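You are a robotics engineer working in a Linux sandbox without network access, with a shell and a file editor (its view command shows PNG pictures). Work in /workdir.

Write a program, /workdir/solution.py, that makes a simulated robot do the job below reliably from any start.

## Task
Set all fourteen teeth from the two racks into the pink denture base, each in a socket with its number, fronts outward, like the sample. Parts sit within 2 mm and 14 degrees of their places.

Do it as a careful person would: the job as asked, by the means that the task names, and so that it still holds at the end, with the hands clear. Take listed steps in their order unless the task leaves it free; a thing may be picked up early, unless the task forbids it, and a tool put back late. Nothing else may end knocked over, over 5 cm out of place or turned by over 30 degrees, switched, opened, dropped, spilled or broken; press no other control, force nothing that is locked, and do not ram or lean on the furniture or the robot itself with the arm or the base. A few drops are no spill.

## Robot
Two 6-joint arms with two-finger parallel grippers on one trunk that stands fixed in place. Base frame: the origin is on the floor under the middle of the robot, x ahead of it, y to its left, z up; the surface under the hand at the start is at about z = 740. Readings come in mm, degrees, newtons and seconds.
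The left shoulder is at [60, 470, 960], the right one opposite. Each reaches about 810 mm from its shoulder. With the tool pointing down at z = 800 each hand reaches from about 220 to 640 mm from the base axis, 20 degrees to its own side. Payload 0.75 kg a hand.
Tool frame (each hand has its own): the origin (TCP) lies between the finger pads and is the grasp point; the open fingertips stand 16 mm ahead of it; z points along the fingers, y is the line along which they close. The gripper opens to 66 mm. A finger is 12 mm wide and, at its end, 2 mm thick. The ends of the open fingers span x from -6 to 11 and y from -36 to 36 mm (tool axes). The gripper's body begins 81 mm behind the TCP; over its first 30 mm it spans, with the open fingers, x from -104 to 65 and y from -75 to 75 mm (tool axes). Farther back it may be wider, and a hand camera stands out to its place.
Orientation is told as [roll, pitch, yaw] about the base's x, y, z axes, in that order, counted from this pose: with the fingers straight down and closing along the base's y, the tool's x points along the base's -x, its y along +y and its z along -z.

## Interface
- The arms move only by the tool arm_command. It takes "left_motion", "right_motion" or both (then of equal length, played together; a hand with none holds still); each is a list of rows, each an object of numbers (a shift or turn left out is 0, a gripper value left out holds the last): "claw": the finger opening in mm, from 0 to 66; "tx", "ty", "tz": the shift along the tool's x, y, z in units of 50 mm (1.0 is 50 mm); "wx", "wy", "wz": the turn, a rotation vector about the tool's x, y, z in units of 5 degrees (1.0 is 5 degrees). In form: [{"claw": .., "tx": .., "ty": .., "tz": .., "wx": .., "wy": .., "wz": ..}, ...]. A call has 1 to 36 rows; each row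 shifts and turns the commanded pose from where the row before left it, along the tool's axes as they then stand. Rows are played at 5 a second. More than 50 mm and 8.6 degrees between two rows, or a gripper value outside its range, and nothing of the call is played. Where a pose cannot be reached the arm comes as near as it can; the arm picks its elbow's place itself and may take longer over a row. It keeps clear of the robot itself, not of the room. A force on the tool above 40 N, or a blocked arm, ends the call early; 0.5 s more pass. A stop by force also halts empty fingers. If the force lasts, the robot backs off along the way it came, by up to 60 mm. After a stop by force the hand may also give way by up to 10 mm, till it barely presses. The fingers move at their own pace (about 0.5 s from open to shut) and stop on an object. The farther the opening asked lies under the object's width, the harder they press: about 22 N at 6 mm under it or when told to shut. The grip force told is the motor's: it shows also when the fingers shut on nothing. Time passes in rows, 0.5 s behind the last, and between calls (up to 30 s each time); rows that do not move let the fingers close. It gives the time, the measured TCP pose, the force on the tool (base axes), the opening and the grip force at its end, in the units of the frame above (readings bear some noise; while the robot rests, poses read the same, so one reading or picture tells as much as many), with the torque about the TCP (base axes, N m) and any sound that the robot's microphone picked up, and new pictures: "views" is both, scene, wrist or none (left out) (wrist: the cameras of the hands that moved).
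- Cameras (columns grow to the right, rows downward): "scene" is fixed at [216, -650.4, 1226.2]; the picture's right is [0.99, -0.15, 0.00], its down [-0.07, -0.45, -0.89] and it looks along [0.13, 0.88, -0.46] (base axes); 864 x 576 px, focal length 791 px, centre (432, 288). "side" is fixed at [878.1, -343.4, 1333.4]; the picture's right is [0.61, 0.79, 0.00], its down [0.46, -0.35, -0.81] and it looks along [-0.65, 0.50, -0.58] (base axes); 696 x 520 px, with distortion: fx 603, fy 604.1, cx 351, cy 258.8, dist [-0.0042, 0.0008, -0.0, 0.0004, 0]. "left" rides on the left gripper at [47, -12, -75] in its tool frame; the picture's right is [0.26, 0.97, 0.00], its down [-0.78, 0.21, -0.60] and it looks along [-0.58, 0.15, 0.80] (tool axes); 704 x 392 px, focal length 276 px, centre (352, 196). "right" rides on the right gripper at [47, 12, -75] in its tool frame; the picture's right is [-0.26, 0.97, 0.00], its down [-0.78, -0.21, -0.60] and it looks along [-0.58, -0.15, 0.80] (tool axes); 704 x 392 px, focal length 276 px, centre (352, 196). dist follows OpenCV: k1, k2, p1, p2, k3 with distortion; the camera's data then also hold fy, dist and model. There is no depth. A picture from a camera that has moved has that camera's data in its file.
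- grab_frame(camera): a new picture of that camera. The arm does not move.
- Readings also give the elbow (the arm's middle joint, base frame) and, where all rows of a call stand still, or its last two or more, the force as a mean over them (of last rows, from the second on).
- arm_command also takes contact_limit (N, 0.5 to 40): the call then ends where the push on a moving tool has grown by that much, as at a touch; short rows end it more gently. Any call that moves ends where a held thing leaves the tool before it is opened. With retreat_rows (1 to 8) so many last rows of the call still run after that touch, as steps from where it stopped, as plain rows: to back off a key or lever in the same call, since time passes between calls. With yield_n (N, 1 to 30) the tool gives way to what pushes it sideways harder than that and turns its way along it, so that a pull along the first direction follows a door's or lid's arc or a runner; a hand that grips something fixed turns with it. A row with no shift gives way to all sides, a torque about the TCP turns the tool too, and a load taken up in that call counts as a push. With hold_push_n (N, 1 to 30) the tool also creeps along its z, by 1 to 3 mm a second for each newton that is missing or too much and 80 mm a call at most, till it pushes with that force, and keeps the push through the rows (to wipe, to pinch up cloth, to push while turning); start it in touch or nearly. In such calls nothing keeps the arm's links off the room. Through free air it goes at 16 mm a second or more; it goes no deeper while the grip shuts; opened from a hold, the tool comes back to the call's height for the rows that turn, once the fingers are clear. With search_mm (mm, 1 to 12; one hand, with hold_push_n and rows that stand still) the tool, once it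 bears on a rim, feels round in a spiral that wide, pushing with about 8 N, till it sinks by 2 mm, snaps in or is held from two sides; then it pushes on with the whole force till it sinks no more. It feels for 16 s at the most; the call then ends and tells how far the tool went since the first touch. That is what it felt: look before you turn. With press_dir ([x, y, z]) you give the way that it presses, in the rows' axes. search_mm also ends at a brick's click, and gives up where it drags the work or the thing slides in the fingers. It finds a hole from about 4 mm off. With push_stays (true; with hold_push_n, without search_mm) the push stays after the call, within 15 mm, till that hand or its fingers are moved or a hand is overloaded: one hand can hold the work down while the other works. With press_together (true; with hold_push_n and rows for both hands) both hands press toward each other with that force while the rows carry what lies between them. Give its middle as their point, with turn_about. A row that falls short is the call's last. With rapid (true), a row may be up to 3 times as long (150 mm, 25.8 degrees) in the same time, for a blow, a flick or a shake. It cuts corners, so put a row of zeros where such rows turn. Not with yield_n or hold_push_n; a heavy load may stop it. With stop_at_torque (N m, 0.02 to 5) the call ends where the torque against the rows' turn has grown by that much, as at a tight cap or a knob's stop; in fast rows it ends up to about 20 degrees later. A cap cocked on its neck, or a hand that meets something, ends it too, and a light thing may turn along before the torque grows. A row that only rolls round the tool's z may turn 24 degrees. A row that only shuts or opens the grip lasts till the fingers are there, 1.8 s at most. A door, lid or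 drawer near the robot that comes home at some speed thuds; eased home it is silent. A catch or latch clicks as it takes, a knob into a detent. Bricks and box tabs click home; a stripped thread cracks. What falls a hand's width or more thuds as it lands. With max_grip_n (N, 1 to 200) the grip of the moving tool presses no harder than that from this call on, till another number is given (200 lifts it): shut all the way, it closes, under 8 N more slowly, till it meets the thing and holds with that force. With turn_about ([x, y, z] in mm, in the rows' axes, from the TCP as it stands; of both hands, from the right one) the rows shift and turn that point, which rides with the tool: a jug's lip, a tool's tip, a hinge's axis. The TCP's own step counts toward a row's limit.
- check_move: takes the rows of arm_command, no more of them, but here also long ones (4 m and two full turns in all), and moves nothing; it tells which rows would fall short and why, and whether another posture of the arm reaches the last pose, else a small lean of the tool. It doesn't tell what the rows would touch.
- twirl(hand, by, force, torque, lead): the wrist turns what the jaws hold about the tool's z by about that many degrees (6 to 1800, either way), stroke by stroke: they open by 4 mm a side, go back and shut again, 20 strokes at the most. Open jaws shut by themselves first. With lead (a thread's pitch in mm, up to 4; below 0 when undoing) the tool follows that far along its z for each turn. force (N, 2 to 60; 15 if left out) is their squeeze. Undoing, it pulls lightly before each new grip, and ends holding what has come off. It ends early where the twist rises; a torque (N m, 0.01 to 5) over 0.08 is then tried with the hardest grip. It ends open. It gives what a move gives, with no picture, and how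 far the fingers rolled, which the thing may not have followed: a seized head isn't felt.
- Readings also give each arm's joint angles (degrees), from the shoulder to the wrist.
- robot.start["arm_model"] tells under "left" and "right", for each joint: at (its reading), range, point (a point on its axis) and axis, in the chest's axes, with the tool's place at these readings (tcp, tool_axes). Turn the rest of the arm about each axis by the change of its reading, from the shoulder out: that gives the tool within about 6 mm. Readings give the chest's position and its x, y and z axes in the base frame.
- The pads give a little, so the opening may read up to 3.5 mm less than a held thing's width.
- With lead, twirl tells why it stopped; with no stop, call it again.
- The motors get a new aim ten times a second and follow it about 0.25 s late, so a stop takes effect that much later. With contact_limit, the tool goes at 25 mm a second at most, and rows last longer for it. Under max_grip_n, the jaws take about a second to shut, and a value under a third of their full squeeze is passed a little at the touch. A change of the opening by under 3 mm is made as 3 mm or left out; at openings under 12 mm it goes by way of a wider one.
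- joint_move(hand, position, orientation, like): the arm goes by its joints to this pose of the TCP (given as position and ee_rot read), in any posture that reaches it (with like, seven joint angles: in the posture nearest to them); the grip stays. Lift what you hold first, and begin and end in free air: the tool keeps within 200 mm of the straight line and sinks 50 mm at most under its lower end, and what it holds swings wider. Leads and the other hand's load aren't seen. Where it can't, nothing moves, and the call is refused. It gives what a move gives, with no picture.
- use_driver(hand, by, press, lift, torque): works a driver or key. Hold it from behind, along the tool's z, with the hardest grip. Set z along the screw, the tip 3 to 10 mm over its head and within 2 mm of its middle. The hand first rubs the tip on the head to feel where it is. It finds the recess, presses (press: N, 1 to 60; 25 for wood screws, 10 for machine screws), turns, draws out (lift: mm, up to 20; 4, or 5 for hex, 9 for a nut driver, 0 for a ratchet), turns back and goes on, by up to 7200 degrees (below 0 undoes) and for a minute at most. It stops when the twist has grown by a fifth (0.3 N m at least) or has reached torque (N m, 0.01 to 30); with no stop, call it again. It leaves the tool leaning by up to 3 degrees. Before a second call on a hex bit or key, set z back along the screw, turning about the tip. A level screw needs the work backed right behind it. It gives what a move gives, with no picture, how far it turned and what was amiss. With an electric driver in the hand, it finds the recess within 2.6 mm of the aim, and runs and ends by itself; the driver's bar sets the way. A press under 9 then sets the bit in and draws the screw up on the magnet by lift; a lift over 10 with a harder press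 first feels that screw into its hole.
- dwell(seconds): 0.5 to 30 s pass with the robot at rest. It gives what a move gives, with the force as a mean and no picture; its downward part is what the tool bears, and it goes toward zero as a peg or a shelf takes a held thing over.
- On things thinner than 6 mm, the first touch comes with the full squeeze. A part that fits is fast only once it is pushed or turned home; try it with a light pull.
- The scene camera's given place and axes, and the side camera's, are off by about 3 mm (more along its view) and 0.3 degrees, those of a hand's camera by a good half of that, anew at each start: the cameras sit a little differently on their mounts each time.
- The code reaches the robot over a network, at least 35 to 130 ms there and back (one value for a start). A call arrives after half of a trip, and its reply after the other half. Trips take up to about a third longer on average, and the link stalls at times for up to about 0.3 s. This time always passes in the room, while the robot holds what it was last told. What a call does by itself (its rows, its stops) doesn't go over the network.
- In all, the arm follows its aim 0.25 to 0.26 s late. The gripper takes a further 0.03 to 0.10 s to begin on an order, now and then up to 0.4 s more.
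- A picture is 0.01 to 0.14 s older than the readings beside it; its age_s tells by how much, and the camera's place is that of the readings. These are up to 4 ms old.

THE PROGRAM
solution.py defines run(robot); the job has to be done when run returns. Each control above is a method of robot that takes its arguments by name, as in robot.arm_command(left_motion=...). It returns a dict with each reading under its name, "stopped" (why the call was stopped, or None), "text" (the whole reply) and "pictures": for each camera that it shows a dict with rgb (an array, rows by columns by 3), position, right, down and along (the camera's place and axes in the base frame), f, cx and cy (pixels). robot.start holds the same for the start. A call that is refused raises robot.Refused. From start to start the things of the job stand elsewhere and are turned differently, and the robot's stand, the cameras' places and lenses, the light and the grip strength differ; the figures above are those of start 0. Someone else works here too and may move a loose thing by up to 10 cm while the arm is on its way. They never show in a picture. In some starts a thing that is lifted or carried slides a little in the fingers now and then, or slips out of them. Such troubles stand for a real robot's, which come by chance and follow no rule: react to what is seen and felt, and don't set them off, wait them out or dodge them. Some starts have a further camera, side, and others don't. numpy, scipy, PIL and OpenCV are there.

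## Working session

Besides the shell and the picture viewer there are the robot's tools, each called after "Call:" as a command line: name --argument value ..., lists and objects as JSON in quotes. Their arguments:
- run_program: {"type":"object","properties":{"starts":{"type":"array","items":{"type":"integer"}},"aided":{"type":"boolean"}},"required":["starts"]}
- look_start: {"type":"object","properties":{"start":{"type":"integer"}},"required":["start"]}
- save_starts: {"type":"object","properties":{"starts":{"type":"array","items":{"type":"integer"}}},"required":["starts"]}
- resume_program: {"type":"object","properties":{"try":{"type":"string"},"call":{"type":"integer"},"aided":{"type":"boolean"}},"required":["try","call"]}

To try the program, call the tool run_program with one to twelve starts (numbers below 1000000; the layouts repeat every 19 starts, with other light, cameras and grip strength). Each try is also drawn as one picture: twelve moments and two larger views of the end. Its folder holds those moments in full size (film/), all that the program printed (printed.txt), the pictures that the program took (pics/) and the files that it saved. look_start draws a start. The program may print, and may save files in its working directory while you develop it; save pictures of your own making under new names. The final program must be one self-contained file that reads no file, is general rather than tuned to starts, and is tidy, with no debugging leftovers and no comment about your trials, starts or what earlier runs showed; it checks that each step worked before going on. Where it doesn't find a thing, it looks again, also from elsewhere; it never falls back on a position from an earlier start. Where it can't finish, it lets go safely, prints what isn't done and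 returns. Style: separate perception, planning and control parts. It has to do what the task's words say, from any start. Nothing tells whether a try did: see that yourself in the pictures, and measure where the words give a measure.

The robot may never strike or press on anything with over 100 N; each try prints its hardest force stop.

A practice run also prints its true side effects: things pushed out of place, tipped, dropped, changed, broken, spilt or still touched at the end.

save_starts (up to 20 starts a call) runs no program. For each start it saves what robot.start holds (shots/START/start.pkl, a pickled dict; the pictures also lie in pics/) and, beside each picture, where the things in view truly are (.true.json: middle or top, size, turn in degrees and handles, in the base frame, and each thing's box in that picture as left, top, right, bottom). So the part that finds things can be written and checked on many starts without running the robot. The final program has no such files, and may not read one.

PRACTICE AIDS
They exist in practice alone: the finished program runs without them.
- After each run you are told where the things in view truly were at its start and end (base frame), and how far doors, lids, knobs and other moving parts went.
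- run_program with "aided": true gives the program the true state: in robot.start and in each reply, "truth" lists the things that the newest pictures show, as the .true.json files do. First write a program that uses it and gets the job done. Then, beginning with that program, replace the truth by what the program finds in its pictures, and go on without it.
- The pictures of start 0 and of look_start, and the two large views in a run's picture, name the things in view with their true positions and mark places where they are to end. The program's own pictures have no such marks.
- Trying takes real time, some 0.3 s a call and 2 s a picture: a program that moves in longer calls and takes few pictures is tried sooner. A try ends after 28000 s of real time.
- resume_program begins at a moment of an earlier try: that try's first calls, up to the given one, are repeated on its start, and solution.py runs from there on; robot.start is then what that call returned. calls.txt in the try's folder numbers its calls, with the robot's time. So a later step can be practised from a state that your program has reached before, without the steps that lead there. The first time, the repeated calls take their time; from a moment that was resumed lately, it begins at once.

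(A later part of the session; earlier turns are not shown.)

```bash
cd /workdir; cat src/k_plan.py
```

```text
# ======================================================================================
# Planning: where the gripper has room
# ======================================================================================

CLUTTER_Z = TABLE_Z + 62    # other things near the work are no higher than this
DECK = (195.0, 845.0)       # the robot's own deck: how far it reaches in x, and its height
RELEASE = 5.0               # by how much the fingers open to let go of a tooth in a socket


class Arch:
    """The heights of the base and of its teeth, in its own frame."""

    CELL, HALF = 0.5, 110

    def __init__(self):
        points = (np.indices((2 * self.HALF + 1, 2 * self.HALF + 1)).transpose(1, 2, 0) - self.HALF) * self.CELL
        gum = np.zeros(points.shape[:2], np.uint8)
        cv2.polylines(gum, [np.transpose(self.cells(GUM_LINE)[::-1]).astype(np.int32)], False, 1, round(GUM_WIDTH / self.CELL))
        self.bare = np.where(gum, 0, np.where(length(points) < BASE_RADIUS + 2, -PALATE_DEPTH, -np.inf))
        crowns = np.full((len(SOCKETS), *gum.shape), -99, np.float32)
        for crown, (shape, seat) in zip(crowns, seated_teeth(SOCKETS)):
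            surface = carry(seat, shape.surface)
            np.maximum.at(crown, self.cells(surface), surface[:, 2])
            crown[:] = grown(crown, 1)
        self.crowns, self.owners = np.maximum(crowns.max(0), self.bare), crowns.argmax(0)

    def cells(self, points):
        cells = np.clip(points[..., :2] / self.CELL + self.HALF + 0.5, 0, 2 * self.HALF)
        return tuple(np.moveaxis(cells.astype(int), -1, 0))

    def heights(self, points, filled):
        cells, there = self.cells(points), np.array([socket in filled for socket in SOCKETS])
        return np.where(there[self.owners[cells]], self.crowns[cells], self.bare[cells])


ARCH = Arch()


class Bench:
    """What is known about the table and the work on it."""

    def __init__(self, base, racks, things):
        self.base = base
        self.filled = []        # the sockets that hold their teeth
        self.loose = []         # matches of the teeth that stand or lie about
        self.places = []        # where teeth have stood, so that the table is level there
        self.failures = []      # tool poses in which a tooth could not be taken
        self.racks, self.things = racks, things

    def bareness(self):
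        """For each of MAP_POINTS, how far the table is bare round it."""
        taken = self.racks | (opened(self.things, 5) > 0) | (gap(MAP_POINTS, self.base[:3, 3]) < BASE_RADIUS + 10)
        for other in self.loose:
            taken[map_cells(other.middle)] = True
        return ndimage.distance_transform_edt(~taken) * MAP_CELL

    def free_places(self):
        """Places among the teeth where one can be put down, and what speaks against each."""
        among = np.zeros(self.racks.shape, np.uint8)
        cv2.fillConvexPoly(among, cv2.convexHull(np.transpose(map_cells(np.array(self.places))[::-1]).astype(np.int32)), 1)
        room, places = self.bareness() * among, []
        while len(places) < 14 and room.max() > 18:
            places.append((MAP_POINTS[np.unravel_index(room.argmax(), room.shape)], room.max()))
            room[gap(MAP_POINTS, places[-1][0]) < 50] = 0
        return np.reshape([place for place, _ in places], (-1, 3)), np.array([max(40 - free, 0) / 8 for _, free in places])


class Ground:
    """Maps of how high things stand round a tooth: as far as is known, and as is to be feared.

    Each map has a second, widened form for the sparse points of the gripper's body.
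    """

    def __init__(self, bench, tooth=None):
        self.bench = bench
        known = np.where(MAP_POINTS[..., 0] < DECK[0], DECK[1], np.where(bench.racks, RACK_Z, TABLE_Z)).astype(np.float32)
        for other in bench.loose:
            if other is not tooth:
                surface = carry(other.frame, other.shape.surface)
                np.maximum.at(known, map_cells(surface), surface[:, 2])
        away = np.ones(known.shape, np.uint8)
        away[map_cells(np.array(bench.places + [other.middle for other in bench.loose] + [MAP_CORNER]))] = 0
        away = cv2.distanceTransform(away, cv2.DIST_L2, 3) * MAP_CELL
        feared = np.minimum(np.where(bench.things, CLUTTER_Z, TABLE_Z), TABLE_Z + 1.5 * np.maximum(away - 18, 0))
        base = RIM_Z + ARCH.heights(carry(inverse(bench.base), MAP_POINTS), bench.filled)
        self.known = grown(known, 1), grown(np.maximum(known, base).astype(np.float32), 6) + 4
        self.feared = feared, grown(np.maximum(feared, TABLE_Z + 15).astype(np.float32), 6) + 4

    def clearances(self, tools, openings):
        """How far the gripper stays above what is known, and above what is feared."""
        fingers, body = carry(tools, finger_points(openings)), carry(tools, BODY_POINTS)
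        cells = map_cells(fingers), map_cells(body)
        known, feared = ([heights[own] for heights, own in zip(maps, cells)] for maps in (self.known, self.feared))
        near = gap(fingers, self.bench.base[:3, 3]) < BASE_RADIUS + 3
        arch = RIM_Z + ARCH.heights(carry(inverse(self.bench.base), fingers[near]), self.bench.filled)
        known[0][near] = np.maximum(known[0][near], arch)
        return [np.minimum((fingers[..., 2] - low).min(-1), (body[..., 2] - high).min(-1)) for low, high in (known, feared)]


def strain(arms, tools):
    """For each arm, how awkward some tool poses are; infinite where they cannot be taken up."""
    costs = []
    for arm in arms:
        joints = arm.calibration.solve(tools, rough=True)
        cost = (np.maximum(42 - joints[..., 2], 0) ** 2 + np.maximum(30 - joints[..., 4], 0) ** 2) / 100
        costs.append(np.where(arm.chain.allows(joints), cost, np.inf))
    return np.array(costs)


def viewpoints(arm, target, ground, nearest=110):
    """Joint angles for close looks at a place, each from as new a side as possible."""
    mount, distances = arm.calibration.mount, np.arange(nearest, 210.0, 6)
    leans, yaws = (grid.ravel() for grid in np.meshgrid((8, 30, 42), np.arange(0, 360, 20)))
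    turns = (turn('z', yaws + heading(target - arm.chain.shoulder)) @ turn('y', 180 - leans))[:, :3, :3]
    rays = turns @ mount[:3, :3] @ unit(np.array([0, -0.5, 1]))
    tools = pose(turns[:, None], (target - turns @ mount[:3, 3])[:, None] - distances[:, None] * rays[:, None])
    fits = (ground.clearances(tools, 40)[0] > 8) & (carry(tools, FINGERTIP)[..., 2] > CLUTTER_Z + 3)
    fits &= carry(tools, BODY_POINTS)[..., 2].min(-1) > CLUTTER_Z + 3
    tools = tools[np.arange(len(tools)), fits.argmax(1)]
    usable = fits.any(1) & (strain([arm], tools)[0] < np.inf)
    merits = np.where(usable, -distances[fits.argmax(1)] - 2 * np.abs(leans - 30) / 3, -np.inf)
    joints, novelty = arm.calibration.solve(tools), np.full(len(rays), 0.8)
    for _ in range(usable.sum()):
        best = np.argmax(merits + 200 * novelty - 0.15 * np.abs(joints - arm.joints).max(1))
        merits[best], novelty = -np.inf, np.minimum(novelty, length(rays - rays[best]))
        yield joints[best]


def face(arm, target, distance, lean, side_lean, spin, beside=0):
    """Joint angles that put a target into the finger-free half of the hand's view; or None.

    The hand leans further outward than asked where it could not reach otherwise.
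    """
    azimuth = heading(target - arm.chain.shoulder)
    for lean in range(lean, 41, 3):
        tool = (shift(*target) @ turn('z', azimuth) @ turn('x', side_lean) @ turn('y', 180 - lean)
                @ turn('z', spin) @ shift(-8, beside, -distance - FINGERTIP[2]))
        joints = arm.calibration.solve(tool)
        if arm.chain.allows(joints):
            return joints
    return None


def base_lookout(arm, spin, bench):
    """Joint angles that show the base, and a held tooth against bare table beside it."""
    bareness, options = bench.bareness(), []
    for extra in (0, -40, 40, -80, 80):
        for beside in (-60, 60):
            joints = face(arm, bench.base[:3, 3], 42, 0, 0, wrap(spin + extra), beside)
            if joints is not None:
                tool = arm.calibration.tool(joints)
                eye = (tool @ arm.calibration.mount)[:3, 3]
                ray = carry(tool, FINGERTIP) - eye
                backdrop = bareness[map_cells(eye + ray * (TABLE_Z - eye[2]) / ray[2])]
                options.append((min(backdrop, 30) - abs(extra) / 8 - tilt_of(tool @ FINGERS_DOWN) / 3, joints))
    return max(options, key=lambda option: option[0], default=(0, None))[1]


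# ======================================================================================
# Planning: how to hold a tooth and where to take it
# ======================================================================================

# How far up a standing tooth the fingers take it: on its front and back, and on its sides.
GRIP_HEIGHTS = {'central incisor': (10.2, 13.6), 'lateral incisor': (10.2, 13.4), 'canine': (10.5, 12.5),
                'premolar': (11.9, 12.3), 'molar': (11.9, 12.3)}
LEANS = (-42, -34, -26, -18, -9, 0, 8, 15, 22, 28, 34, 39, 44)


@dataclass(eq=False)
class Hold:
    """A way to hold a tooth, or a stack of such ways."""
    shape: Shape
    tool: np.ndarray        # the tool's pose in the tooth's frame
    width: np.ndarray

    def __getitem__(self, index):
        return Hold(self.shape, self.tool[index], np.asarray(self.width)[index])

    def __add__(self, other):
        return Hold(self.shape, np.concatenate([self.tool, other.tool]), np.r_[self.width, other.width])

    @property
    def approach(self):
        """The opening with which the fingers come down round the tooth."""
        return np.maximum(self.width + 8, 13.0)

    @property
    def lean(self):
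        """Of the tool from the tooth's axis; positive where the camera looks at the tooth's side."""
        return np.degrees(np.arctan2(-self.tool[..., 2, 0], -self.tool[..., 2, 2]))

    @property
    def skew(self):
        """By how much the fingers close aslant of the tooth's faces."""
        return np.abs((heading(self.tool[..., :2, 1]) + 45) % 90 - 45)

    @property
    def blind(self):
        """Whether the camera looks along the tooth, so that the crown hides the root."""
        return np.abs(self.lean + 25) < 21

    @property
    def rolling(self):
        """Whether the fingers are on the slopes of a front tooth."""
        return (self.shape.period == 360) & (np.abs(self.tool[..., 1, 1]) > 0.5)

    @property
    def cost(self):
        return (np.abs(self.lean - 8) / 12 + self.skew / 5 + 3.0 * self.blind + 2.0 * self.rolling
                + 4.0 * (self.blind & self.rolling))


def centred(shape, tools):
    """Holds with some tool poses shifted so that the tooth is midway between the fingers."""
    points = carry(inverse(tools), shape.surface[::3])
    across = np.where(points[..., 2] < FINGERTIP[2], points[..., 1], np.nan)
    low, high = np.nanmin(across, -1), np.nanmax(across, -1)
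    return Hold(shape, tools @ pose(position=np.outer(low + high, (0, 0.5, 0))), high - low)


def standing_holds(shape):
    return centred(shape, np.array([
        standing(0, 0, GRIP_HEIGHTS[shape.kind][60 < yaw % 180 < 120], yaw) @ turn('y', 180 - lean) @ shift(*-GRIP_POINT)
        for yaw in range(0, 360, 15) for lean in LEANS]))


STANDING_HOLDS = {kind: standing_holds(shape) for kind, shape in SHAPES.items()}


def holds_of(tooth):
    """The ways to take a tooth.  A lying one is pinched level, right down at what it lies on."""
    if tilt_of(tooth.frame) < 45:
        return STANDING_HOLDS[tooth.shape.kind]
    crown, floor = carry(tooth.frame, (0, 0, 13)), carry(tooth.frame, tooth.shape.surface)[:, 2].min()
    corner = standing(*crown[:2], max(floor, TABLE_Z) + 0.3, heading(-tooth.frame[:3, 2]))
    tools = [corner @ turn('y', 180 - slope) @ shift(np.clip(-slope / 4, -4.9, 4.9), 0, 0) @ turn('z', spin) @ shift(*-FINGERTIP)
             for slope in (-35, -25, -12, 0, 12, 22, 30, 36, 42) for spin in (0, 180)]
    return centred(tooth.shape, inverse(tooth.frame) @ np.array(tools))


def room_to_sink(hold, mouth, filled):
    """How deep a root can enter a socket, with its mouth at a pose in the base's frame, before the fingers touch."""
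    tools = mouth @ hold.tool
    points = np.concatenate([carry(tools, finger_points(hold.width - PAD_GIVE + play)) for play in (0, RELEASE)], -2)
    return (points[..., 2] - ARCH.heights(points, filled)).min(-1)


def mouths_of(socket):
    """The poses of a tooth about to enter a socket: two where it looks the same both ways round."""
    return socket.frame @ turn('z', np.arange(0, 360, SHAPES[socket.kind].period))


def next_aim(misses):
    """Where to try a socket's mouth next, from where the root has landed on its rim so far."""
    grid = np.mgrid[-3:3.1:0.25, -3:3.1:0.25].reshape(2, -1).T
    belief = np.exp(-(length(grid) / 1.3) ** 2)
    for miss in misses:
        belief *= 1 - 0.9 * np.exp(-(length(grid - miss[:2]) / 0.9) ** 4)
    return np.r_[grid[(np.exp(-(length(grid[:, None] - grid) / 0.8) ** 2) @ belief).argmax()], 0]


@dataclass(eq=False)
class Move:
    """An arm takes a tooth with a hold, to bring it to a socket in the end."""
    tooth: Match
    socket: Socket
    arm: object
    hold: Hold


class Planner:
    """Chooses the cheapest ways for the teeth.  Costs are arrays over the arms, the holds and the poses."""

    DETOUR = 9.0        # the cost of putting a tooth down to take it anew

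    def __init__(self, arms, bench):
        self.arms, self.bench = arms, bench

    def table_costs(self, holds, frames, ground):
        """Of taking a tooth, or of putting it down, in some poses."""
        tools = frames @ holds.tool[:, None]
        costs = strain(self.arms, tools) + strain(self.arms, shift(0, 0, 45) @ tools) / 2
        crowding, possible = np.zeros(costs.shape[1:]), np.argwhere(costs.min(0) < np.inf)
        for part in np.array_split(possible, len(possible) // 1000 + 1):
            known, feared = ground.clearances(tools[tuple(part.T)], holds.approach[part[:, 0]])
            crowding[tuple(part.T)] = np.where(known < -4, np.inf, 5 * np.maximum(-known, 0) + np.maximum(-feared, 0) / 4)
        for failure in self.bench.failures:
            crowding += 6 * ((length(tools[..., :3, 3] - failure[:3, 3]) < 10)
                             & ((tools[..., :3, :3] * failure[:3, :3]).sum((-1, -2)) > 2.9))
        return costs + crowding

    def reach_costs(self, holds, socket, ground):
        """Of bringing a tooth to each of a socket's mouths."""
        tools = self.bench.base @ mouths_of(socket) @ holds.tool[:, None]
        body = carry(tools, BODY_POINTS)
        known, feared = ((body[..., 2] - 6 - maps[1][map_cells(body)]).min(-1) for maps in (ground.known, ground.feared))
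        return (2 * strain(self.arms, tools) + strain(self.arms, shift(0, 0, 20) @ tools) / 2 + holds.cost[:, None]
                + np.where(known < -6, np.inf, np.maximum(-feared, 0) / 4))

    @staticmethod
    def sinking_costs(holds, socket, filled):
        """Of the want of room at each of a socket's mouths."""
        room = np.stack([room_to_sink(holds, mouth, filled) for mouth in mouths_of(socket)], -1)
        return np.where(room < 1.5, np.inf, 2 * np.maximum(4.5 - room, 0) ** 2)

    def socket_costs(self, holds, socket, ground):
        return self.reach_costs(holds, socket, ground) + self.sinking_costs(holds, socket, self.bench.filled)

    def rests(self, tooth, first, socket, ground):
        """Poses to put a tooth down in, and the cost of all the way through each for some first holds."""
        places, doubts = self.bench.free_places()
        later, attitudes = STANDING_HOLDS[tooth.shape.kind], [np.eye(4)]
        later = later[later.skew < 1]
        if tilt_of(tooth.frame) >= 45:
            floor = carry(tooth.frame, tooth.shape.surface)[:, 2].min()
            attitudes.append(shift(*-tooth.middle[:2], -floor) @ tooth.frame)
            later = later + holds_of(tooth)
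        turns = turn('z', np.arange(0, 360, 15))[:, None] @ np.array(attitudes)
        frames = pose(position=places)[:, None, None] @ turns
        holds = first + later
        table = self.table_costs(holds, frames.reshape(-1, 4, 4), ground)
        onward = direct = self.socket_costs(holds, socket, ground).min(-1)
        for _ in range(3):
            after = (table + onward[..., None])[:, len(first.width):].min((0, 1)).reshape(frames.shape[:3])
            beside = np.minimum(np.maximum(np.roll(after, 1, 1), np.roll(after, -1, 1)), after + 10)
            costs = table + self.DETOUR + (0.7 * after + 0.3 * beside + doubts[:, None, None]).ravel()
            costs += holds.cost[:, None] / 2
            onward = np.minimum(direct, costs.min(-1, initial=np.inf))
        return frames.reshape(-1, 4, 4), costs[:, :len(first.width)]

    def share_out(self):
        """Give each loose tooth a socket: for each socket its tooth, the holds and their costs."""
        bench, options = self.bench, {}
        empty = [socket for socket in SOCKETS if socket not in bench.filled]
        table = np.full((len(bench.loose), len(empty)), 1e6)
        for row, tooth in enumerate(bench.loose):
            ground, holds = Ground(bench, tooth), holds_of(tooth)
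            taking = self.table_costs(holds, tooth.frame[None], ground)
            anew = STANDING_HOLDS[tooth.shape.kind]
            anew = anew[anew.skew < 1]
            taking = np.concatenate([taking, np.full((len(self.arms), len(anew.width), 1), min(taking.min(), 50) + self.DETOUR)], 1)
            holds, taking = (holds + anew)[taking.min((0, 2)) < np.inf], taking[:, taking.min((0, 2)) < np.inf]
            for column, socket in enumerate(empty):
                if socket.kind == tooth.shape.kind:
                    options[row, column] = tooth, holds, (taking + self.reach_costs(holds, socket, ground)).min(0)
                    table[row, column] = min((options[row, column][2] + self.sinking_costs(holds, socket, bench.filled)).min(), 100)
        return {empty[pair[1]]: options[pair] for pair in zip(*linear_sum_assignment(table)) if pair in options}

    def agenda(self):
        """Teeth and their sockets: first those that had better precede their neighbours, then the hard ones."""
        shares = self.share_out()
        costs = np.zeros((len(SOCKETS), 2, 2))      # by whether the neighbours before and after are set earlier
        for socket, (_, holds, reaching) in shares.items():
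            index = SOCKETS.index(socket)
            for before, after in np.ndindex(2, 2):
                filled = self.bench.filled + SOCKETS[max(index - before, 0):index] + SOCKETS[index + 1:index + 1 + after]
                costs[index, before, after] = min((reaching + self.sinking_costs(holds, socket, filled)).min(), 100)
        orders = np.indices([2] * (len(SOCKETS) + 1)).reshape(len(SOCKETS) + 1, -1).T
        before, after = orders[:, :-1], 1 - orders[:, 1:]
        totals = costs[np.arange(len(SOCKETS)), before, after].sum(1)
        regrets = np.where(before + after == 0, totals[:, None], np.inf).min(0) - costs[:, 0, 0] / 30
        return [(shares[socket][0], socket) for socket in sorted(shares, key=lambda socket: regrets[SOCKETS.index(socket)])]

    def next_move(self):
        """How to take the next tooth; None if no loose tooth can be brought to a socket."""
        for tooth, socket in self.agenda():
            holds, ground = holds_of(tooth), Ground(self.bench, tooth)
            taking = self.table_costs(holds, tooth.frame[None], ground)[..., 0]
            costs = taking + self.socket_costs(holds, socket, ground).min(-1)
            if costs.min() > (taking + holds.cost / 2).min() + self.DETOUR:
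                easy = np.unique(np.argsort(taking + holds.cost / 2)[:, :20])
                detours = self.rests(tooth, holds[easy], socket, ground)[1].min(-1, initial=np.inf)
                costs[:, easy] = np.minimum(costs[:, easy], taking[:, easy] + detours)
            if costs.min() < np.inf:
                arm, hold = np.unravel_index(costs.argmin(), costs.shape)
                return Move(tooth, socket, self.arms[arm], holds[hold])
        return None

    def destination(self, move, straight_on=True):
        """For a tooth in the hand: a mouth of its socket and None, or None and a pose on the table."""
        arm, ground = self.arms.index(move.arm), Ground(self.bench, move.tooth)
        direct = self.socket_costs(move.hold[None], move.socket, ground)[arm, 0] + (0 if straight_on else np.inf)
        if direct.min() > self.DETOUR:
            frames, costs = self.rests(move.tooth, move.hold[None], move.socket, ground)
            if costs[arm, 0].min(initial=np.inf) + 2 < direct.min():
                return None, frames[costs[arm, 0].argmin()]
        return mouths_of(move.socket)[direct.argmin()] if direct.min() < np.inf else None, None
```

```bash
cd /workdir; cat src/m_arm.py src/n_survey.py
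```

```text
# ======================================================================================
# Control: one arm
# ======================================================================================

TRAVEL_Z = RIM_Z + 34       # the gripper crosses the table no lower than this


class Trouble(Exception):
    """A step did not work."""


class Arm:
    """Moves one arm to true poses in spite of the sag and friction of its joints.

    Friction holds a joint still until its aim is a dead band away.  So a joint that is to
    move is aimed that much beyond its goal, and every move ends with all aims set back to
    the middles of their bands, where nothing creeps.
    """

    SAG = np.array([0, 0.0030, 0.0015, 0, 0, 0])        # degrees for each millimetre of lever
    BAND = np.array([0.15, 1.33, 0.38, 0.14, 0.20, 0.16])
    BIAS = np.array([0, -0.1, -0.05, 0, 0.03, 0])
    LEEWAY = np.array([0.06, 0.22, 0.15, 0.1, 0.12, 0.1])       # by how much bands and biases may be relearnt

    def __init__(self, robot, hand):
        self.robot, self.hand = robot, hand
        self.chain = Chain(robot.start['arm_model'][hand], np.array(robot.start['chest position']))
        self.parked = np.array([np.copysign(10, -self.chain.shoulder[1]), 0, 108, 0, 72, 0])
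        self.band, self.bias = self.BAND, self.BIAS
        self.holding = False
        self.read(robot.start)
        self.aim = self.measured
        self.calibration = Calibration(self.chain, inverse(self.measured) @ camera_pose(robot.start['pictures'][hand]))

    @property
    def tool(self):
        return self.calibration.tool(self.joints)

    def read(self, reply):
        rotation = Rotation.from_euler('xyz', reply[f'{self.hand}_ee_rot'], degrees=True).as_matrix()
        self.measured = pose(rotation, reply[f'{self.hand}_position']) @ FINGERS_DOWN
        self.joints = self.chain.solve(self.measured)
        self.opening = reply[f'{self.hand}_width']
        self.reply = reply

    def view(self):
        """The view of the hand's camera from where it stands."""
        picture = (self.reply.get('pictures') or {}).get(self.hand)
        if picture is None:
            picture = self.robot.grab_frame(camera=self.hand)['pictures'][self.hand]
        return View(picture, self.calibration, self.joints, self.opening)

    def jump(self, joints):
        """Go by the robot's own joint move, which also makes its aim known exactly."""
        aim = self.chain.tool(joints)
        angles = Rotation.from_matrix((aim @ inverse(FINGERS_DOWN))[:3, :3]).as_euler('xyz', degrees=True)
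        self.read(self.robot.joint_move(hand=self.hand, position=aim[:3, 3].tolist(), orientation=angles.tolist()))
        self.aim = aim

    def play(self, aims, opening=None, look=False, **options):
        """Send a row for each set of joint aims; an opening goes with the first."""
        most_mm, most_degrees = (140, 24) if options.get('rapid') else (48, 8.2)
        rows = []
        for aim in self.chain.tool(np.array(aims)):
            step = step_of(inverse(self.aim) @ aim)
            count = int(max(length(step[:3]) / most_mm, length(step[3:]) / most_degrees)) + 1
            for index in range(count):
                travel = step[:3] @ motion(step * index / count)[:3, :3]
                values = np.r_[travel / 50, step[3:] / 5] / count
                rows.append(dict(zip(('tx', 'ty', 'tz', 'wx', 'wy', 'wz'), values.tolist())))
            self.aim = aim
        if opening is not None:
            rows[0]['claw'] = float(opening)
        while rows:
            part, rows = rows[:36], rows[36:]
            views = 'wrist' if look and not rows else 'none'
            self.read(self.robot.arm_command(**{f'{self.hand}_motion': part}, views=views, **options))
            if self.reply['stopped']:
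                self.aim = self.measured
                raise Trouble(f"the {self.hand} arm stopped: {self.reply['stopped']}")

    def resting_aim(self, joints):
        return joints - self.SAG * self.chain.levers(joints) - self.bias

    def learn(self, goal, way):
        """Correct the bands and biases by how the joints, going some way, have missed a goal."""
        miss = np.clip(self.joints - goal, -0.4, 0.4)
        self.bias = self.BIAS + np.clip(self.bias - self.BIAS + np.where(way, 0.12, 0.3) * miss, -self.LEEWAY, self.LEEWAY)
        self.band = self.BAND + np.clip(self.band - self.BAND - 0.08 * way * miss, -self.LEEWAY, self.LEEWAY)

    def follow(self, path, **options):
        """Pass through a list of joint angles and come to rest at the last."""
        aims, previous, way = [], self.joints, np.zeros(6)
        for joints in path:
            way = np.where(np.abs(joints - previous) > 0.02, np.sign(joints - previous), way)
            aims.append(self.resting_aim(joints) + way * self.band)
            previous = joints
        self.play(aims + [aims[-1], self.resting_aim(path[-1])], **options)
        if not options.get('rapid'):
            self.learn(path[-1], way)

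    def travel(self, goal, **options):
        """Swing to some joint angles, over all that is on the table."""
        distance = length(self.chain.tool(goal)[:3, 3] - self.measured[:3, 3])
        count = int(max(distance / 45, np.abs(goal - self.joints).max() / 16)) + 3
        share = (1 - np.cos(np.linspace(0, np.pi, count + 1)[1:, None])) / 2
        path = self.joints + share * (goal - self.joints)
        outline = np.vstack([finger_points(max(self.opening, options.get('opening', 0))), BODY_POINTS])
        for joints in path[:-1]:
            heights = carry(self.calibration.tool(joints), outline)[:, 2]
            joints[1] += max(TRAVEL_Z - heights.min(), 0) / self.chain.jacobian(joints, outline[heights.argmin()])[1, 2]
        self.follow(path, rapid=True, **options)

    def look_from(self, joints, opening=WIDE_OPEN):
        self.travel(joints, look=True, **({} if self.holding else {'opening': opening}))
        return self.view()

    def park(self):
        """Fold away on the arm's own side."""
        if np.abs(self.joints - self.parked).max() > 8:
            self.travel(self.parked)
            self.jump(self.parked)

    def glide(self, goal, pace=10.0, **options):
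        """Take the tool straight to a true pose, pace millimetres to the row."""
        start = self.tool
        step = step_of(inverse(start) @ goal)
        count = int(max(length(step[:3]) / pace, length(step[3:]) / 6)) + 1
        path = self.calibration.solve(start @ np.array([motion(step * index / count) for index in range(1, count + 1)]))
        self.follow(np.clip(path, Chain.LOWEST - [4, 4, 12, 4, 8, 4], Chain.HIGHEST + [4, 1.5, 4, 4, 4, 4]), **options)

    def rise(self, height, pace=10.0, **options):
        self.glide(shift(0, 0, height) @ self.tool, pace, **options)

    def nudge(self, change):
        """Turn some joints a little while friction holds the others."""
        goal, way = self.joints + change, np.sign(change)
        rest = self.resting_aim(goal)
        self.play([rest + way * self.band] * 2 + [rest])
        self.learn(goal, way)

    def slope(self, point):
        """The way a point of the tool goes for each millimetre that the shoulder alone lifts it."""
        swing = self.chain.jacobian(self.joints, point)[1]
        return swing / swing[2]

    def sink(self, point, level, press=5.0):
        """Lower a point of the tool to a level by the shoulder alone, which keeps it on a known line.

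        It stops short where it bears on something, with its aim press millimetres further down.
        """
        shoulder, rate = np.eye(6)[1], -self.chain.jacobian(self.joints, point)[1, 2]
        aim, asked = self.resting_aim(self.joints) + shoulder * self.band, carry(self.tool, point)[2]
        for most in (np.inf, 3, 3, 3):
            height = carry(self.tool, point)[2]
            note('  sink', '%.1f %.1f' % (height - level, asked - level))  #DEV
            if height < level + 0.7 or height - asked > press:
                break
            step = np.clip(height - level, 1.2, most)
            aim, asked = aim + shoulder * step / rate, asked - step
            self.play([aim] * 2)

    def settle(self, point, target, level, height, along=UP, tries=10):
        """Bring a point of the tool within height of a target, and within level of a line through it.

        Returns by how much it is left off that line and off that height.
        """
        for remaining in range(tries, -1, -1):
            error = target - carry(self.tool, point)
            beside = (error - along * error[2])[:2]
            if not remaining or (length(beside) <= level and abs(error[2]) <= height):
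                return length(beside), abs(error[2])
            swings = self.chain.jacobian(self.joints, point)
            flat = (swings - along * swings[:, 2:])[:, :2]
            second = max((4, 3, 2), key=lambda joint: abs(np.linalg.det(unit(flat[[0, joint]]))) + (0.25 * joint - 1))
            if abs(error[2]) > 0.8 * height:
                used, angles = [0, 1, second], np.linalg.solve(swings[[0, 1, second]].T, error)
            else:
                used, angles = [0, second], np.linalg.solve(flat[[0, second]].T, beside)
            change = np.zeros(6)
            change[used] = np.clip(angles * (np.abs(angles) * length(swings[used]) > 0.6 * level), -3, 3)
            self.nudge(change)

    def grip(self, opening):
        """Move the fingers alone."""
        self.play([self.resting_aim(self.joints)] * 2, opening)
        self.holding = opening == 0


# ======================================================================================
# Control: looking round and calibrating
# ======================================================================================

def survey(arm, twist=0):
    """Views of the part of the table that an arm reaches; a twist of the hand gives other ones."""
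    views, inward = [], -np.sign(arm.chain.shoulder[1])
    for azimuth, radius, lean, spin in ((14, 370, 0, 20), (12, 540, 0, -30), (26, 600, 14, 25), (32, 450, 0, -50),
                                        (45, 350, -8, 10), (56, 480, 0, -25), (44, 590, 10, 0)):
        tool = (shift(*arm.chain.shoulder[:2], TABLE_Z + 150) @ turn('z', inward * azimuth) @ shift(radius, 0, 0)
                @ turn('y', 180 - lean) @ turn('z', inward * (spin + twist)))
        arm.travel(arm.calibration.solve(tool), opening=WIDE_OPEN, look=True)
        views.append(arm.view())
    return views


def sight_base(view, near):
    """The base's pose as a view shows it, whether or not its camera is calibrated; or None."""
    places = [place for place in pink_places(view) if gap(place, near) < 90]
    if places:
        _, base = match_base(view, min(places, key=lambda place: gap(place, near)), (0.88, 0.94, 1.0, 1.06, 1.12))
        base, agreeing = fit_base(view, base, (9, 9, 9, 6, 6, 6), (5, 3, 2, 1.5, 1.5))
        if agreeing > 110:
            return base
    return None


def circle_base(arm, near):
    """Look at the base from many sides: the matched rims and the base's pose in each view."""
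    sightings, place = [], np.r_[near[:2], RIM_Z]
    for distance, lean, side_lean, spin in ((70, 0, 0, 0), (50, 0, 0, -75), (45, 0, 22, -150), (45, 24, 0, -95),
                                            (40, 20, -20, -10), (45, 0, -24, 80), (50, 0, 0, 155), (45, 26, 18, 60)):
        joints = face(arm, place, distance, lean, side_lean, spin)
        if joints is None:
            continue
        arm.travel(joints, opening=WIDE_OPEN, look=True)
        view = arm.view()
        base = sight_base(view, place)
        if base is not None:
            sightings.append((rim_edges(view, base, 1.5), base))
            place = np.r_[base[:2, 3], base[2, 3] if len(sightings) > 1 else max(base[2, 3], RIM_Z)]
        elif not sightings:
            break
    return sightings


def find_base(arms, views):
    """Let the arms circle each pink thing until one proves to be the base; its sightings."""
    tried = []
    for place in sorted((place for view in views for place in pink_places(view)), key=lambda place: abs(place[1])):
        if all(gap(place, other) > 60 for other in tried):
            tried.append(place)
            sightings = []
            for arm in sorted(arms, key=lambda arm: gap(arm.chain.shoulder, place)):
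                sightings += circle_base(arm, place)
                arm.park()
            if sightings:
                return sightings
    raise Trouble('the pink base was not found')


def look_round(arms):
    """Calibrate both arms.  Returns the evidence for that, and the ivory spots in all views."""
    evidence, views = Evidence(), []
    for arm in arms:
        own = survey(arm)
        arm.park()
        for reach in (14, 5, 2):
            fingers = [finger_edges(view, reach) for view in own[1:5]]
            Evidence(fingers).calibrate()
        evidence.fingers += fingers
        views += own
    for view in views:
        view.relocate()
    sightings = find_base(arms, views)
    evidence.rims = [edges for edges, _ in sightings]
    evidence.base = standing(*sightings[0][1][:2, 3], RIM_Z, yaw_of(sightings[0][1]))
    evidence.calibrate()
    seen = [(view, ivory_spots(view)) for view in views + [edges.view for edges in evidence.rims]]
    for radius in (10, 6, 4):
        for view in views:
            view.relocate()
        marks, votes, chances, spots = gather_spots(seen, radius)
        sure = (votes >= 3) & (votes > 0.5 * chances)
        numbers = np.cumsum(sure) - 1
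        evidence.marks, evidence.levels = marks[sure], [(SPOT_Z, 1.0)] * sure.sum()
        evidence.spots = [(view, numbers[which[sure[which]]], pixels[sure[which]]) for view, which, pixels in spots]
        evidence.calibrate()
    return evidence, seen
```

```bash
cd /workdir; cat src/p_job.py
```

```text
# ======================================================================================
# Control: the job
# ======================================================================================

class Job:
    """Finds the teeth and sets them one by one, checking each step and recovering from what goes wrong."""

    MOST_STEPS = 110
    MOST_SEARCHES = 12

    def __init__(self, robot):
        self.arms = [Arm(robot, hand) for hand in ('left', 'right')]
        self.bench = self.planner = None
        self.arm = self.arms[0]     # the arm at work; the other is parked
        self.carrying = None        # the move of the tooth in the hand, with its hold as measured
        self.decoys = []            # ivory spots that proved not to be teeth
        self.searches = 0

    def use(self, arm):
        if arm is not self.arm:
            self.arm.park()
        self.arm = arm

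    def use_nearest(self, place):
        """Take the arm nearest to a place, unless the one at work is nearly as near."""
        self.use(min(self.arms, key=lambda arm: gap(arm.chain.shoulder, place) - 25 * (arm is self.arm)))

    # ---- Finding the teeth

    def missing_kinds(self):
        """One entry for each tooth that is not accounted for."""
        kinds = [socket.kind for socket in SOCKETS if socket not in self.bench.filled]
        for tooth in self.bench.loose + ([self.carrying.tooth] if self.carrying else []):
            if tooth.shape.kind in kinds:
                kinds.remove(tooth.shape.kind)
        return kinds

    def examine(self, place, kinds=tuple(SHAPES)):
        """Look closely at a place; a tooth recognised there joins the loose ones and is returned with its views."""
        self.use_nearest(place)
        views, tooth = [], None
        for joints in islice(viewpoints(self.arm, place, Ground(self.bench)), 6):
            self.arm.travel(joints, opening=40, look=True)
            views.append(self.arm.view())
            spot = locate_spot(views, place, 14)
            if len(views) >= 3:
                if spot is None:
                    break
                matches, unexplained = recognise(views, spot, kinds)
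                tooth = matches[0] if unexplained < 0.3 else None
                note('examined', matches[0].shape.kind, matches[0].middle, 'yaw %.0f tilt %.0f' % (yaw_of(matches[0].frame), tilt_of(matches[0].frame)), len(views), 'u %.2f lead %.2f' % (unexplained, lead_of(matches)), spot, true_of(matches[0].middle))  #DEV
                if unexplained > 0.5 or (tooth and lead_of(matches) > 1.25):
                    break
        keep('examine', views=views, place=place, tooth=tooth)  #DEV
        for view in views:
            view.forget()
        if tooth is None:
            self.decoys.append(place)
            return None, views
        self.bench.loose = [other for other in self.bench.loose if length(other.middle - tooth.middle) > 4] + [tooth]
        if tilt_of(tooth.frame) < 10:
            self.bench.places.append(tooth.frame[:3, 3])
        return tooth, views

    def examine_spots(self, seen):
        """Examine the ivory spots of some views, the surest first, till no tooth is missing."""
        marks, votes, chances, _ = gather_spots(seen, 8)
        marks, found = list(marks[np.argsort(-votes / (chances + 1.5))[:np.sum(votes > 0.2 * chances)]]), []
        while marks and self.missing_kinds():
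            surest = marks[:len(self.missing_kinds())]
            place = marks.pop(int(np.argmin([gap(mark, self.arm.tool[:3, 3]) for mark in surest])))
            if all(gap(place, other) > 11 for other in self.decoys + [tooth.middle for tooth in self.bench.loose]):
                found.append(self.examine(place))
        return [(tooth, views) for tooth, views in found if tooth]

    def prepare(self):
        """Calibrate, map the table and recognise the teeth, which then serve to calibrate more finely."""
        for arm in self.arms:
            arm.jump(arm.parked)
        evidence, seen = look_round(self.arms)
        self.bench = Bench(evidence.base, *map_table([view for view, _ in seen]))
        self.planner = Planner(self.arms, self.bench)
        note('base', evidence.base[:3, 3], yaw_of(evidence.base))  #DEV
        found = [(tooth, views) for tooth, views in self.examine_spots(seen) if tilt_of(tooth.frame) < 10]
        for tooth, views in found:
            evidence.add_mark(tooth.middle, (TABLE_Z + tooth.shape.height / 2, 0.1), views,
                              [view.project(tooth.middle) + offset for view, offset in zip(views, tooth.offsets)])
        evidence.calibrate()
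        self.bench.base = evidence.base
        for (tooth, _), mark in zip(found[::-1], evidence.marks[::-1]):
            tooth.expected = shift(*mark - tooth.middle) @ tooth.expected
        note('base', evidence.base[:3, 3], yaw_of(evidence.base), 'missing', self.missing_kinds())  #DEV
        keep('bench', racks=self.bench.racks, things=self.bench.things, base=evidence.base)  #DEV

    def search(self):
        """Look over the base and the table for teeth that are not accounted for."""
        self.searches += 1
        self.inspect(self.bench.filled, 3)
        for arm in sorted(self.arms, key=lambda arm: arm is not self.arm):
            if self.missing_kinds():
                self.use(arm)
                self.examine_spots([(view, ivory_spots(view)) for view in survey(arm, (0, 100, -100)[self.searches % 3])])

    # ---- The base

    def sight(self, view, others=()):
        """The base's pose in a view, found anew if it is no longer where it was."""
        base, agreeing = fit_base(view, self.bench.base, (1.5, 1.5, 0.7, 0.1, 0.1, 0.5), filled=self.bench.filled, others=others)
        note('sight', agreeing, step_of(inverse(self.bench.base) @ base))  #DEV
        return base

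    def inspect(self, sockets, looks):
        """Look at the base from several sides; sockets whose teeth do not sit right count as empty again."""
        sightings = []
        self.use_nearest(self.bench.base[:3, 3])
        for joints in islice(viewpoints(self.arm, self.bench.base[:3, 3], Ground(self.bench), 125), looks):
            self.arm.travel(joints, opening=40, look=True)
            view = self.arm.view()
            sightings.append((view, self.sight(view)))
        keep('inspect', views=[view for view, _ in sightings], bases=[base for _, base in sightings], filled=[socket.name for socket in self.bench.filled])  #DEV
        wrong = []
        for socket in sockets:
            match, unexplained = fit_seat(sightings, socket, self.bench.filled)
            note('seat', socket.name, 'u %.2f' % unexplained, match.change, true_of(carry(self.bench.base @ socket.seat, (0, 0, 8))))  #DEV
            if unexplained > 0.36 or match.change[2] > 2.5:
                wrong.append(socket)
        self.bench.filled = [socket for socket in self.bench.filled if socket not in wrong]
        return not wrong

    # ---- Handling a tooth

    def confirm(self, tooth):
        """A loose tooth as the hand now sees it."""
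        view = self.arm.view()
        match, unexplained = look_again(view, tooth)
        note('confirm', 'u %.2f' % unexplained, match.change)  #DEV
        keep('confirm', views=[view], tooth=match)  #DEV
        if unexplained > 0.5:
            self.bench.loose.remove(tooth)
            raise Trouble(f'the {tooth.shape.kind} is no longer where it was')
        tooth.expected, tooth.change = match.frame, np.zeros(6)

    def measure(self, view):
        """Update the hold of the tooth in the hand."""
        hold = self.carrying.hold
        spread = (0.7, 0.3, 0.5, 2, 2, 4) if hold.blind else (0.8, 0.35, 0.6, 8, 10, 6)
        match, unexplained = fit_in_hand(view, hold.shape, inverse(hold.tool), spread)
        note('in hand', 'u %.2f' % unexplained, match.change, 'tip', match.frame[:3, 3] - match.expected[:3, 3], 'w', view.opening, 'tilt %.0f' % tilt_of(view.tool @ match.frame), true_of(carry(view.tool @ match.frame, (0, 0, hold.shape.height / 2)), True))  #DEV
        keep('hand', views=[view], tooth=match)  #DEV
        if unexplained < 0.4:
            self.carrying.hold = Hold(hold.shape, inverse(match.frame), view.opening + PAD_GIVE)

    def take(self, move):
        """Pick a loose tooth up."""
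        arm, tooth, hold = move.arm, move.tooth, move.hold
        note('-----', tooth.shape.kind, tooth.middle, 'for', move.socket.name, arm.hand, 'lean %.0f skew %.0f' % (hold.lean, hold.skew), 'rolling' * bool(hold.rolling), 'w %.1f' % hold.width)  #DEV
        self.use(arm)
        self.bench.failures.append(tooth.frame @ hold.tool)
        arm.travel(arm.calibration.solve(shift(0, 0, 45) @ tooth.frame @ hold.tool), opening=hold.approach)
        arm.glide(shift(0, 0, 13) @ tooth.frame @ hold.tool, 12, look=True)
        self.confirm(tooth)
        arm.glide(tooth.frame @ hold.tool, 5)
        errors = arm.settle(GRIP_POINT, carry(tooth.frame @ hold.tool, GRIP_POINT), 0.6, 0.6)
        note('settled', np.array(errors))  #DEV
        self.confirm(tooth)
        if max(errors) > 1.6:
            raise Trouble(f'the fingers could not be brought round the {tooth.shape.kind}')
        hold = centred(tooth.shape, (inverse(tooth.frame) @ arm.tool)[None])[0]
        self.bench.loose.remove(tooth)
        arm.grip(0)
        if abs(arm.opening + PAD_GIVE - hold.width) > 2.2:
            arm.grip(move.hold.approach)
            raise Trouble(f'the fingers did not close properly on the {tooth.shape.kind}')
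        self.carrying = replace(move, hold=hold)
        arm.rise(30, look=True)
        self.measure(arm.view())
        self.bench.failures.pop()

    def put_down(self, frame):
        """Put the tooth in the hand on the table, and see how it has come to rest."""
        arm, hold = self.arm, self.carrying.hold
        note('put down', frame[:3, 3], 'yaw %.0f tilt %.0f' % (yaw_of(frame), tilt_of(frame)))  #DEV
        surface = carry(frame, hold.shape.surface)
        foot = carry(inverse(frame @ hold.tool), surface[surface[:, 2].argmin()])
        arm.travel(arm.calibration.solve(shift(0, 0, 45) @ frame @ hold.tool))
        arm.glide(shift(0, 0, 5) @ frame @ hold.tool, 12)
        for _ in range(4):
            if carry(arm.tool, foot)[2] > TABLE_Z + 0.4:
                arm.sink(foot, carry(arm.tool, foot)[2] - TABLE_Z + 1.5)
        place = carry(arm.tool @ inverse(hold.tool), (0, 0, 10))
        note('down', carry(arm.tool, foot), 'tilt %.1f' % tilt_of(arm.tool @ inverse(hold.tool)))  #DEV
        arm.grip(arm.opening + 10)
        self.carrying = None
        arm.rise(40)
        self.examine(place, [hold.shape.kind])

    def set_in(self, mouth):
        """Lower the tooth in the hand into a mouth of its socket and let go; False if it would not enter."""
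        arm, bench, socket = self.arm, self.bench, self.carrying.socket
        joints = base_lookout(arm, arm.calibration.solve(bench.base @ mouth @ self.carrying.hold.tool)[5], bench)
        if joints is None:
            return False
        arm.travel(joints, look=True)
        view = arm.view()
        self.measure(view)
        base, hold = self.sight(view), self.carrying.hold
        tip = inverse(hold.tool)[:3, 3]

        def over(offset):
            return shift(*offset) @ base @ mouth @ hold.tool

        def offset():
            return carry(arm.tool, tip) - (base @ mouth)[:3, 3]

        if strain([arm], over(15 * UP))[0] == np.inf:
            return False
        arm.travel(arm.calibration.solve(over(24 * UP)))
        arm.glide(over(14 * UP), look=True)
        view = arm.view()
        nearer, agreeing = fit_base(view, base, (0.6, 0.6, 0.3, 0.05, 0.05, 0.1), (2, 1.5), bench.filled,
                                    [(hold.shape, inverse(base) @ arm.tool @ inverse(hold.tool))])
        note('hover', agreeing, step_of(inverse(base) @ nearer), offset())  #DEV
        base = nearer if agreeing >= 40 else base
        keep('hover', views=[view], base=base, held=inverse(hold.tool), socket=socket.name)  #DEV
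        room, misses = room_to_sink(hold, mouth, bench.filled), []
        arm.settle(tip, (base @ mouth)[:3, 3] + 14 * UP, 0.9, 3)
        while len(misses) < 7:
            above = next_aim(misses) + 3.2 * arm.slope(tip) - 0.4 * (arm.slope(tip) - UP)
            arm.glide(over(above), 4)
            errors = arm.settle(tip, (base @ mouth)[:3, 3] + above, 0.35, 1.3, arm.slope(tip))
            start = offset()  #DEV
            arm.sink(tip, offset()[2] + 5.5)
            note('sunk', np.array(errors), start, '->', offset(), 'room %.1f' % room, arm.opening)  #DEV
            if offset()[2] < -2:
                break
            misses.append(offset())
        else:
            arm.rise(25)
            return False
        if -offset()[2] > room + 0.7 > 3.2:
            arm.glide(over(offset() * [1, 1, 0] - room * UP), 3)
        keep('deep', views=[arm.view()], base=base, held=inverse(hold.tool), socket=socket.name)  #DEV
        arm.grip(arm.opening + RELEASE)
        note('released', offset())  #DEV
        self.carrying = None
        bench.filled.append(socket)
        arm.rise(26, 7)
        if not self.inspect([socket], 2):
            raise Trouble(f'the tooth does not sit right in socket {socket.name}')
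        return True

    def deliver(self):
        """Bring the tooth in the hand to its socket, or else to a place where it can be taken better."""
        for straight_on in (True, True, False):
            mouth, rest = self.planner.destination(self.carrying, straight_on)
            if rest is not None:
                return self.put_down(rest)
            if mouth is not None and self.set_in(mouth):
                return None
        return self.put_down(self.carrying.tooth.frame)

    def withdraw(self):
        """Bring the arm at work back into free air after some trouble."""
        if self.carrying and self.arm.opening < 1.5:
            self.carrying = None
        for step in (partial(self.arm.rise, 40), self.arm.park):
            with suppress(Trouble):
                step()

    # ---- The whole

    def step(self):
        """Do the next thing; False when there is nothing more to do."""
        if self.carrying:
            self.deliver()
        elif len(self.bench.filled) == len(SOCKETS):
            return not self.inspect(SOCKETS, 4)
        elif self.missing_kinds() and self.searches < self.MOST_SEARCHES and self.lost:
            self.lost = False
            self.search()
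        else:
            move = self.planner.next_move() if self.bench.loose else None
            if move is not None:
                self.take(move)
            elif self.searches < 3:
                self.search()
            else:
                return False
        return True

    def work(self):
        self.prepare()
        self.lost = True
        for _ in range(self.MOST_STEPS):
            try:
                if not self.step():
                    break
            except Trouble as trouble:
                note('TROUBLE', trouble)  #DEV
                print(f'Recovering: {trouble}.')
                self.lost = True
                self.withdraw()


def run(robot):
    job = Job(robot)
    job.work()
    job.arm.park()
    print('Not set:', [socket.name for socket in SOCKETS if socket not in job.bench.filled])
```

```bash
cd /workdir; cat dev/kv.py dev/lib.py dev/h11.py dev/h12.py dev/sm.sh; ls runs | tail -20
```

```text
exec(open('/workdir/dev/lib.py').read())
def keeps(run):
    L=load(run);st=L[0];K=[]
    with open(f'/workdir/runs/{run}/keep.pkl','rb') as f:
        while 1:
            try: K.append(pickle.load(f))
            except EOFError: break
    ch={h:Chain(st['arm_model'][h],np.array(st['chest position'])) for h in('left','right')}
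    class LV:
        def __init__(s,d): s.d=d
        def __call__(s):
            d=s.d;c=Calibration(ch[d['hand']],d['cal'][1]);c.values=d['cal'][0];v=View(L[d['n']]['pictures'][d['hand']],c,d['joints'],d['opening']);v.n=d['n'];return v
    for k in K:
        k['v']=[LV(d) for d in k.get('views',[])]
        if k.get('tooth'): k['m']=Match(**dict(k['tooth'],shape=SHAPES[k['tooth']['shape']]))
    return L,K,ch
def measured(r,h): return pose(Rotation.from_euler('xyz',r[h+'_ee_rot'],degrees=True).as_matrix(),r[h+'_position'])@FINGERS_DOWN
def crop(v,c,w=60,h=60,k=3,text=''):
    im=cv2.getRectSubPix(np.clip(v.colour*190,0,255).astype(np.uint8),(w,h),(float(c[0]),float(c[1])));im=cv2.resize(im,None,fx=k,fy=k,interpolation=cv2.INTER_CUBIC)
    cv2.putText(im,text,(2,10),0,.38,(0,255,0),1);return im
def rgb(im): return np.clip(im@np.linalg.inv(Patches.CHANNELS)*190,0,255).astype(np.uint8)
def picture(P,m,k=3,text=''):
    cast=P.cast(m.shape,m.frame,m.offsets);terms=P.draw(m.shape,m.frame,cast);light,tint,mis,_,_=P.illuminate(terms);t,r=P.layers(terms,light);D=t*tint+r;out=[]
    for i,v in enumerate(P.views):
        a=cv2.resize(rgb(P.image[i]),None,fx=k,fy=k,interpolation=cv2.INTER_CUBIC);b=cv2.resize(rgb(D[i]*P.usable[i][...,None]),None,fx=k,fy=k,interpolation=cv2.INTER_CUBIC)
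        c=cv2.resize(terms[i,...,0],None,fx=k,fy=k,interpolation=cv2.INTER_CUBIC)>.5;e=c&~(cv2.erode(c.astype(np.uint8),np.ones((3,3)))>0);o=a.copy();o[e]=(0,255,255)
        out.append(np.hstack([o,b]))
    im=np.hstack(out);cv2.putText(im,text,(2,10),0,.38,(0,255,0),1);return im
exec(open('/workdir/out/lib.py').read())
import pickle,sys,time
np.set_printoptions(suppress=True,linewidth=220,precision=2,formatter={'float':lambda v:'%.2f'%v})
def load(run):
    L=[]
    with open(f'/workdir/runs/{run}/log.pkl','rb') as f:
        while 1:
            try: L.append(pickle.load(f))
            except EOFError: return L
class Pic(dict):
    def __getitem__(s,k):
        v=dict.__getitem__(s,k);return cv2.imdecode(v,1) if k=='rgb' and v.ndim<3 else v
_load=load
def load(run):
    L=_load(run)
    for r in L: r['pictures']={c:Pic(p) for c,p in r['pictures'].items()}
    return L
def save(im,name='a',k=1): cv2.imwrite(f'/workdir/out/{name}.png',cv2.resize(np.ascontiguousarray(im),None,fx=k,fy=k,interpolation=cv2.INTER_CUBIC)[...,::-1] if im.ndim==3 else im)
def tile(ims,cols):
    h=max(i.shape[0] for i in ims);w=max(i.shape[1] for i in ims);W=np.zeros((h*((len(ims)+cols-1)//cols),w*cols,3),np.uint8)
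    for k,i in enumerate(ims): W[k//cols*h:k//cols*h+i.shape[0],k%cols*w:k%cols*w+i.shape[1]]=i
    return W
class Fake:
    def __init__(s,start): s.start=start
exec(open('/workdir/dev/kv.py').read())
ims=[]
for run,ns in (('012_start14',(155,529,580,695)),('012_start0',(381,432,942)),('012_start12',(257,404))):
  L,K,ch=keeps(run)
  for k in K:
    if k['tag']=='inspect' and k['n'] in ns:
      for v,b in list(zip(k['v'],k['bases']))[:2]:
        v=v();c=v.project(b[:3,3]);c[1]=max(c[1],75)
        a=crop(v,c,180,150,1,'%d'%v.n);y=cv2.getRectSubPix(np.clip(v.yellowness*600+60,0,255).astype(np.uint8),(180,150),(float(c[0]),float(c[1])))
        ims.append(np.hstack([a,np.dstack([y]*3)]))
save(tile(ims,4))
exec(open('/workdir/dev/kv.py').read())
S={s.name:s for s in SOCKETS}
for run,lim in (('012_start14',700),('012_start0',450),('012_start12',410)):
  L,K,ch=keeps(run);out=[];bad=[]
  for k in K:
    if k['tag']=='inspect' and k['n']<lim:
      for v,b in list(zip(k['v'],k['bases']))[:1]:
        v=v();f=[S[n] for n in k['filled']]
        out.append(fit_base(v,b,(1.5,1.5,.7,.1,.1,.5),filled=f)[1])
        bad.append(fit_base(v,b@standing(*np.random.randn(2)*6,0,np.random.randn()*5),(1.5,1.5,.7,.1,.1,.5),filled=f)[1])
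  print(run,np.array(out),'\n   bad',np.array(bad))
#!/bin/bash
# sm.sh run from to : condensed log
awk -v a=${2:-0} -v b=${3:-99999} '{n=substr($1,2)+0; if ($1 ~ /^#/ && n>=a && n<=b) print}' /workdir/runs/$1/out.txt | grep -v ' sight \| STOP \|confirm u 0.[01]\|settled \[0.[0-9] 0' | sed -E 's/ t[0-9]+ / /; s/ \(the readings.*//; s/stopped in row//; s/ incisor//; s/\| TRUE/|/; s/the force on the tool passed its limit at//' | cut -c1-${W:-150}
003_start0
004_start0
005_start0
005_start6
005_start7
006_start7
007_start0
008_start0
008_start7
009_start0
009_start12
009_start8
010_start0
010_start14
011_start0
011_start14
012_start0
012_start12
012_start14
012_start9
```

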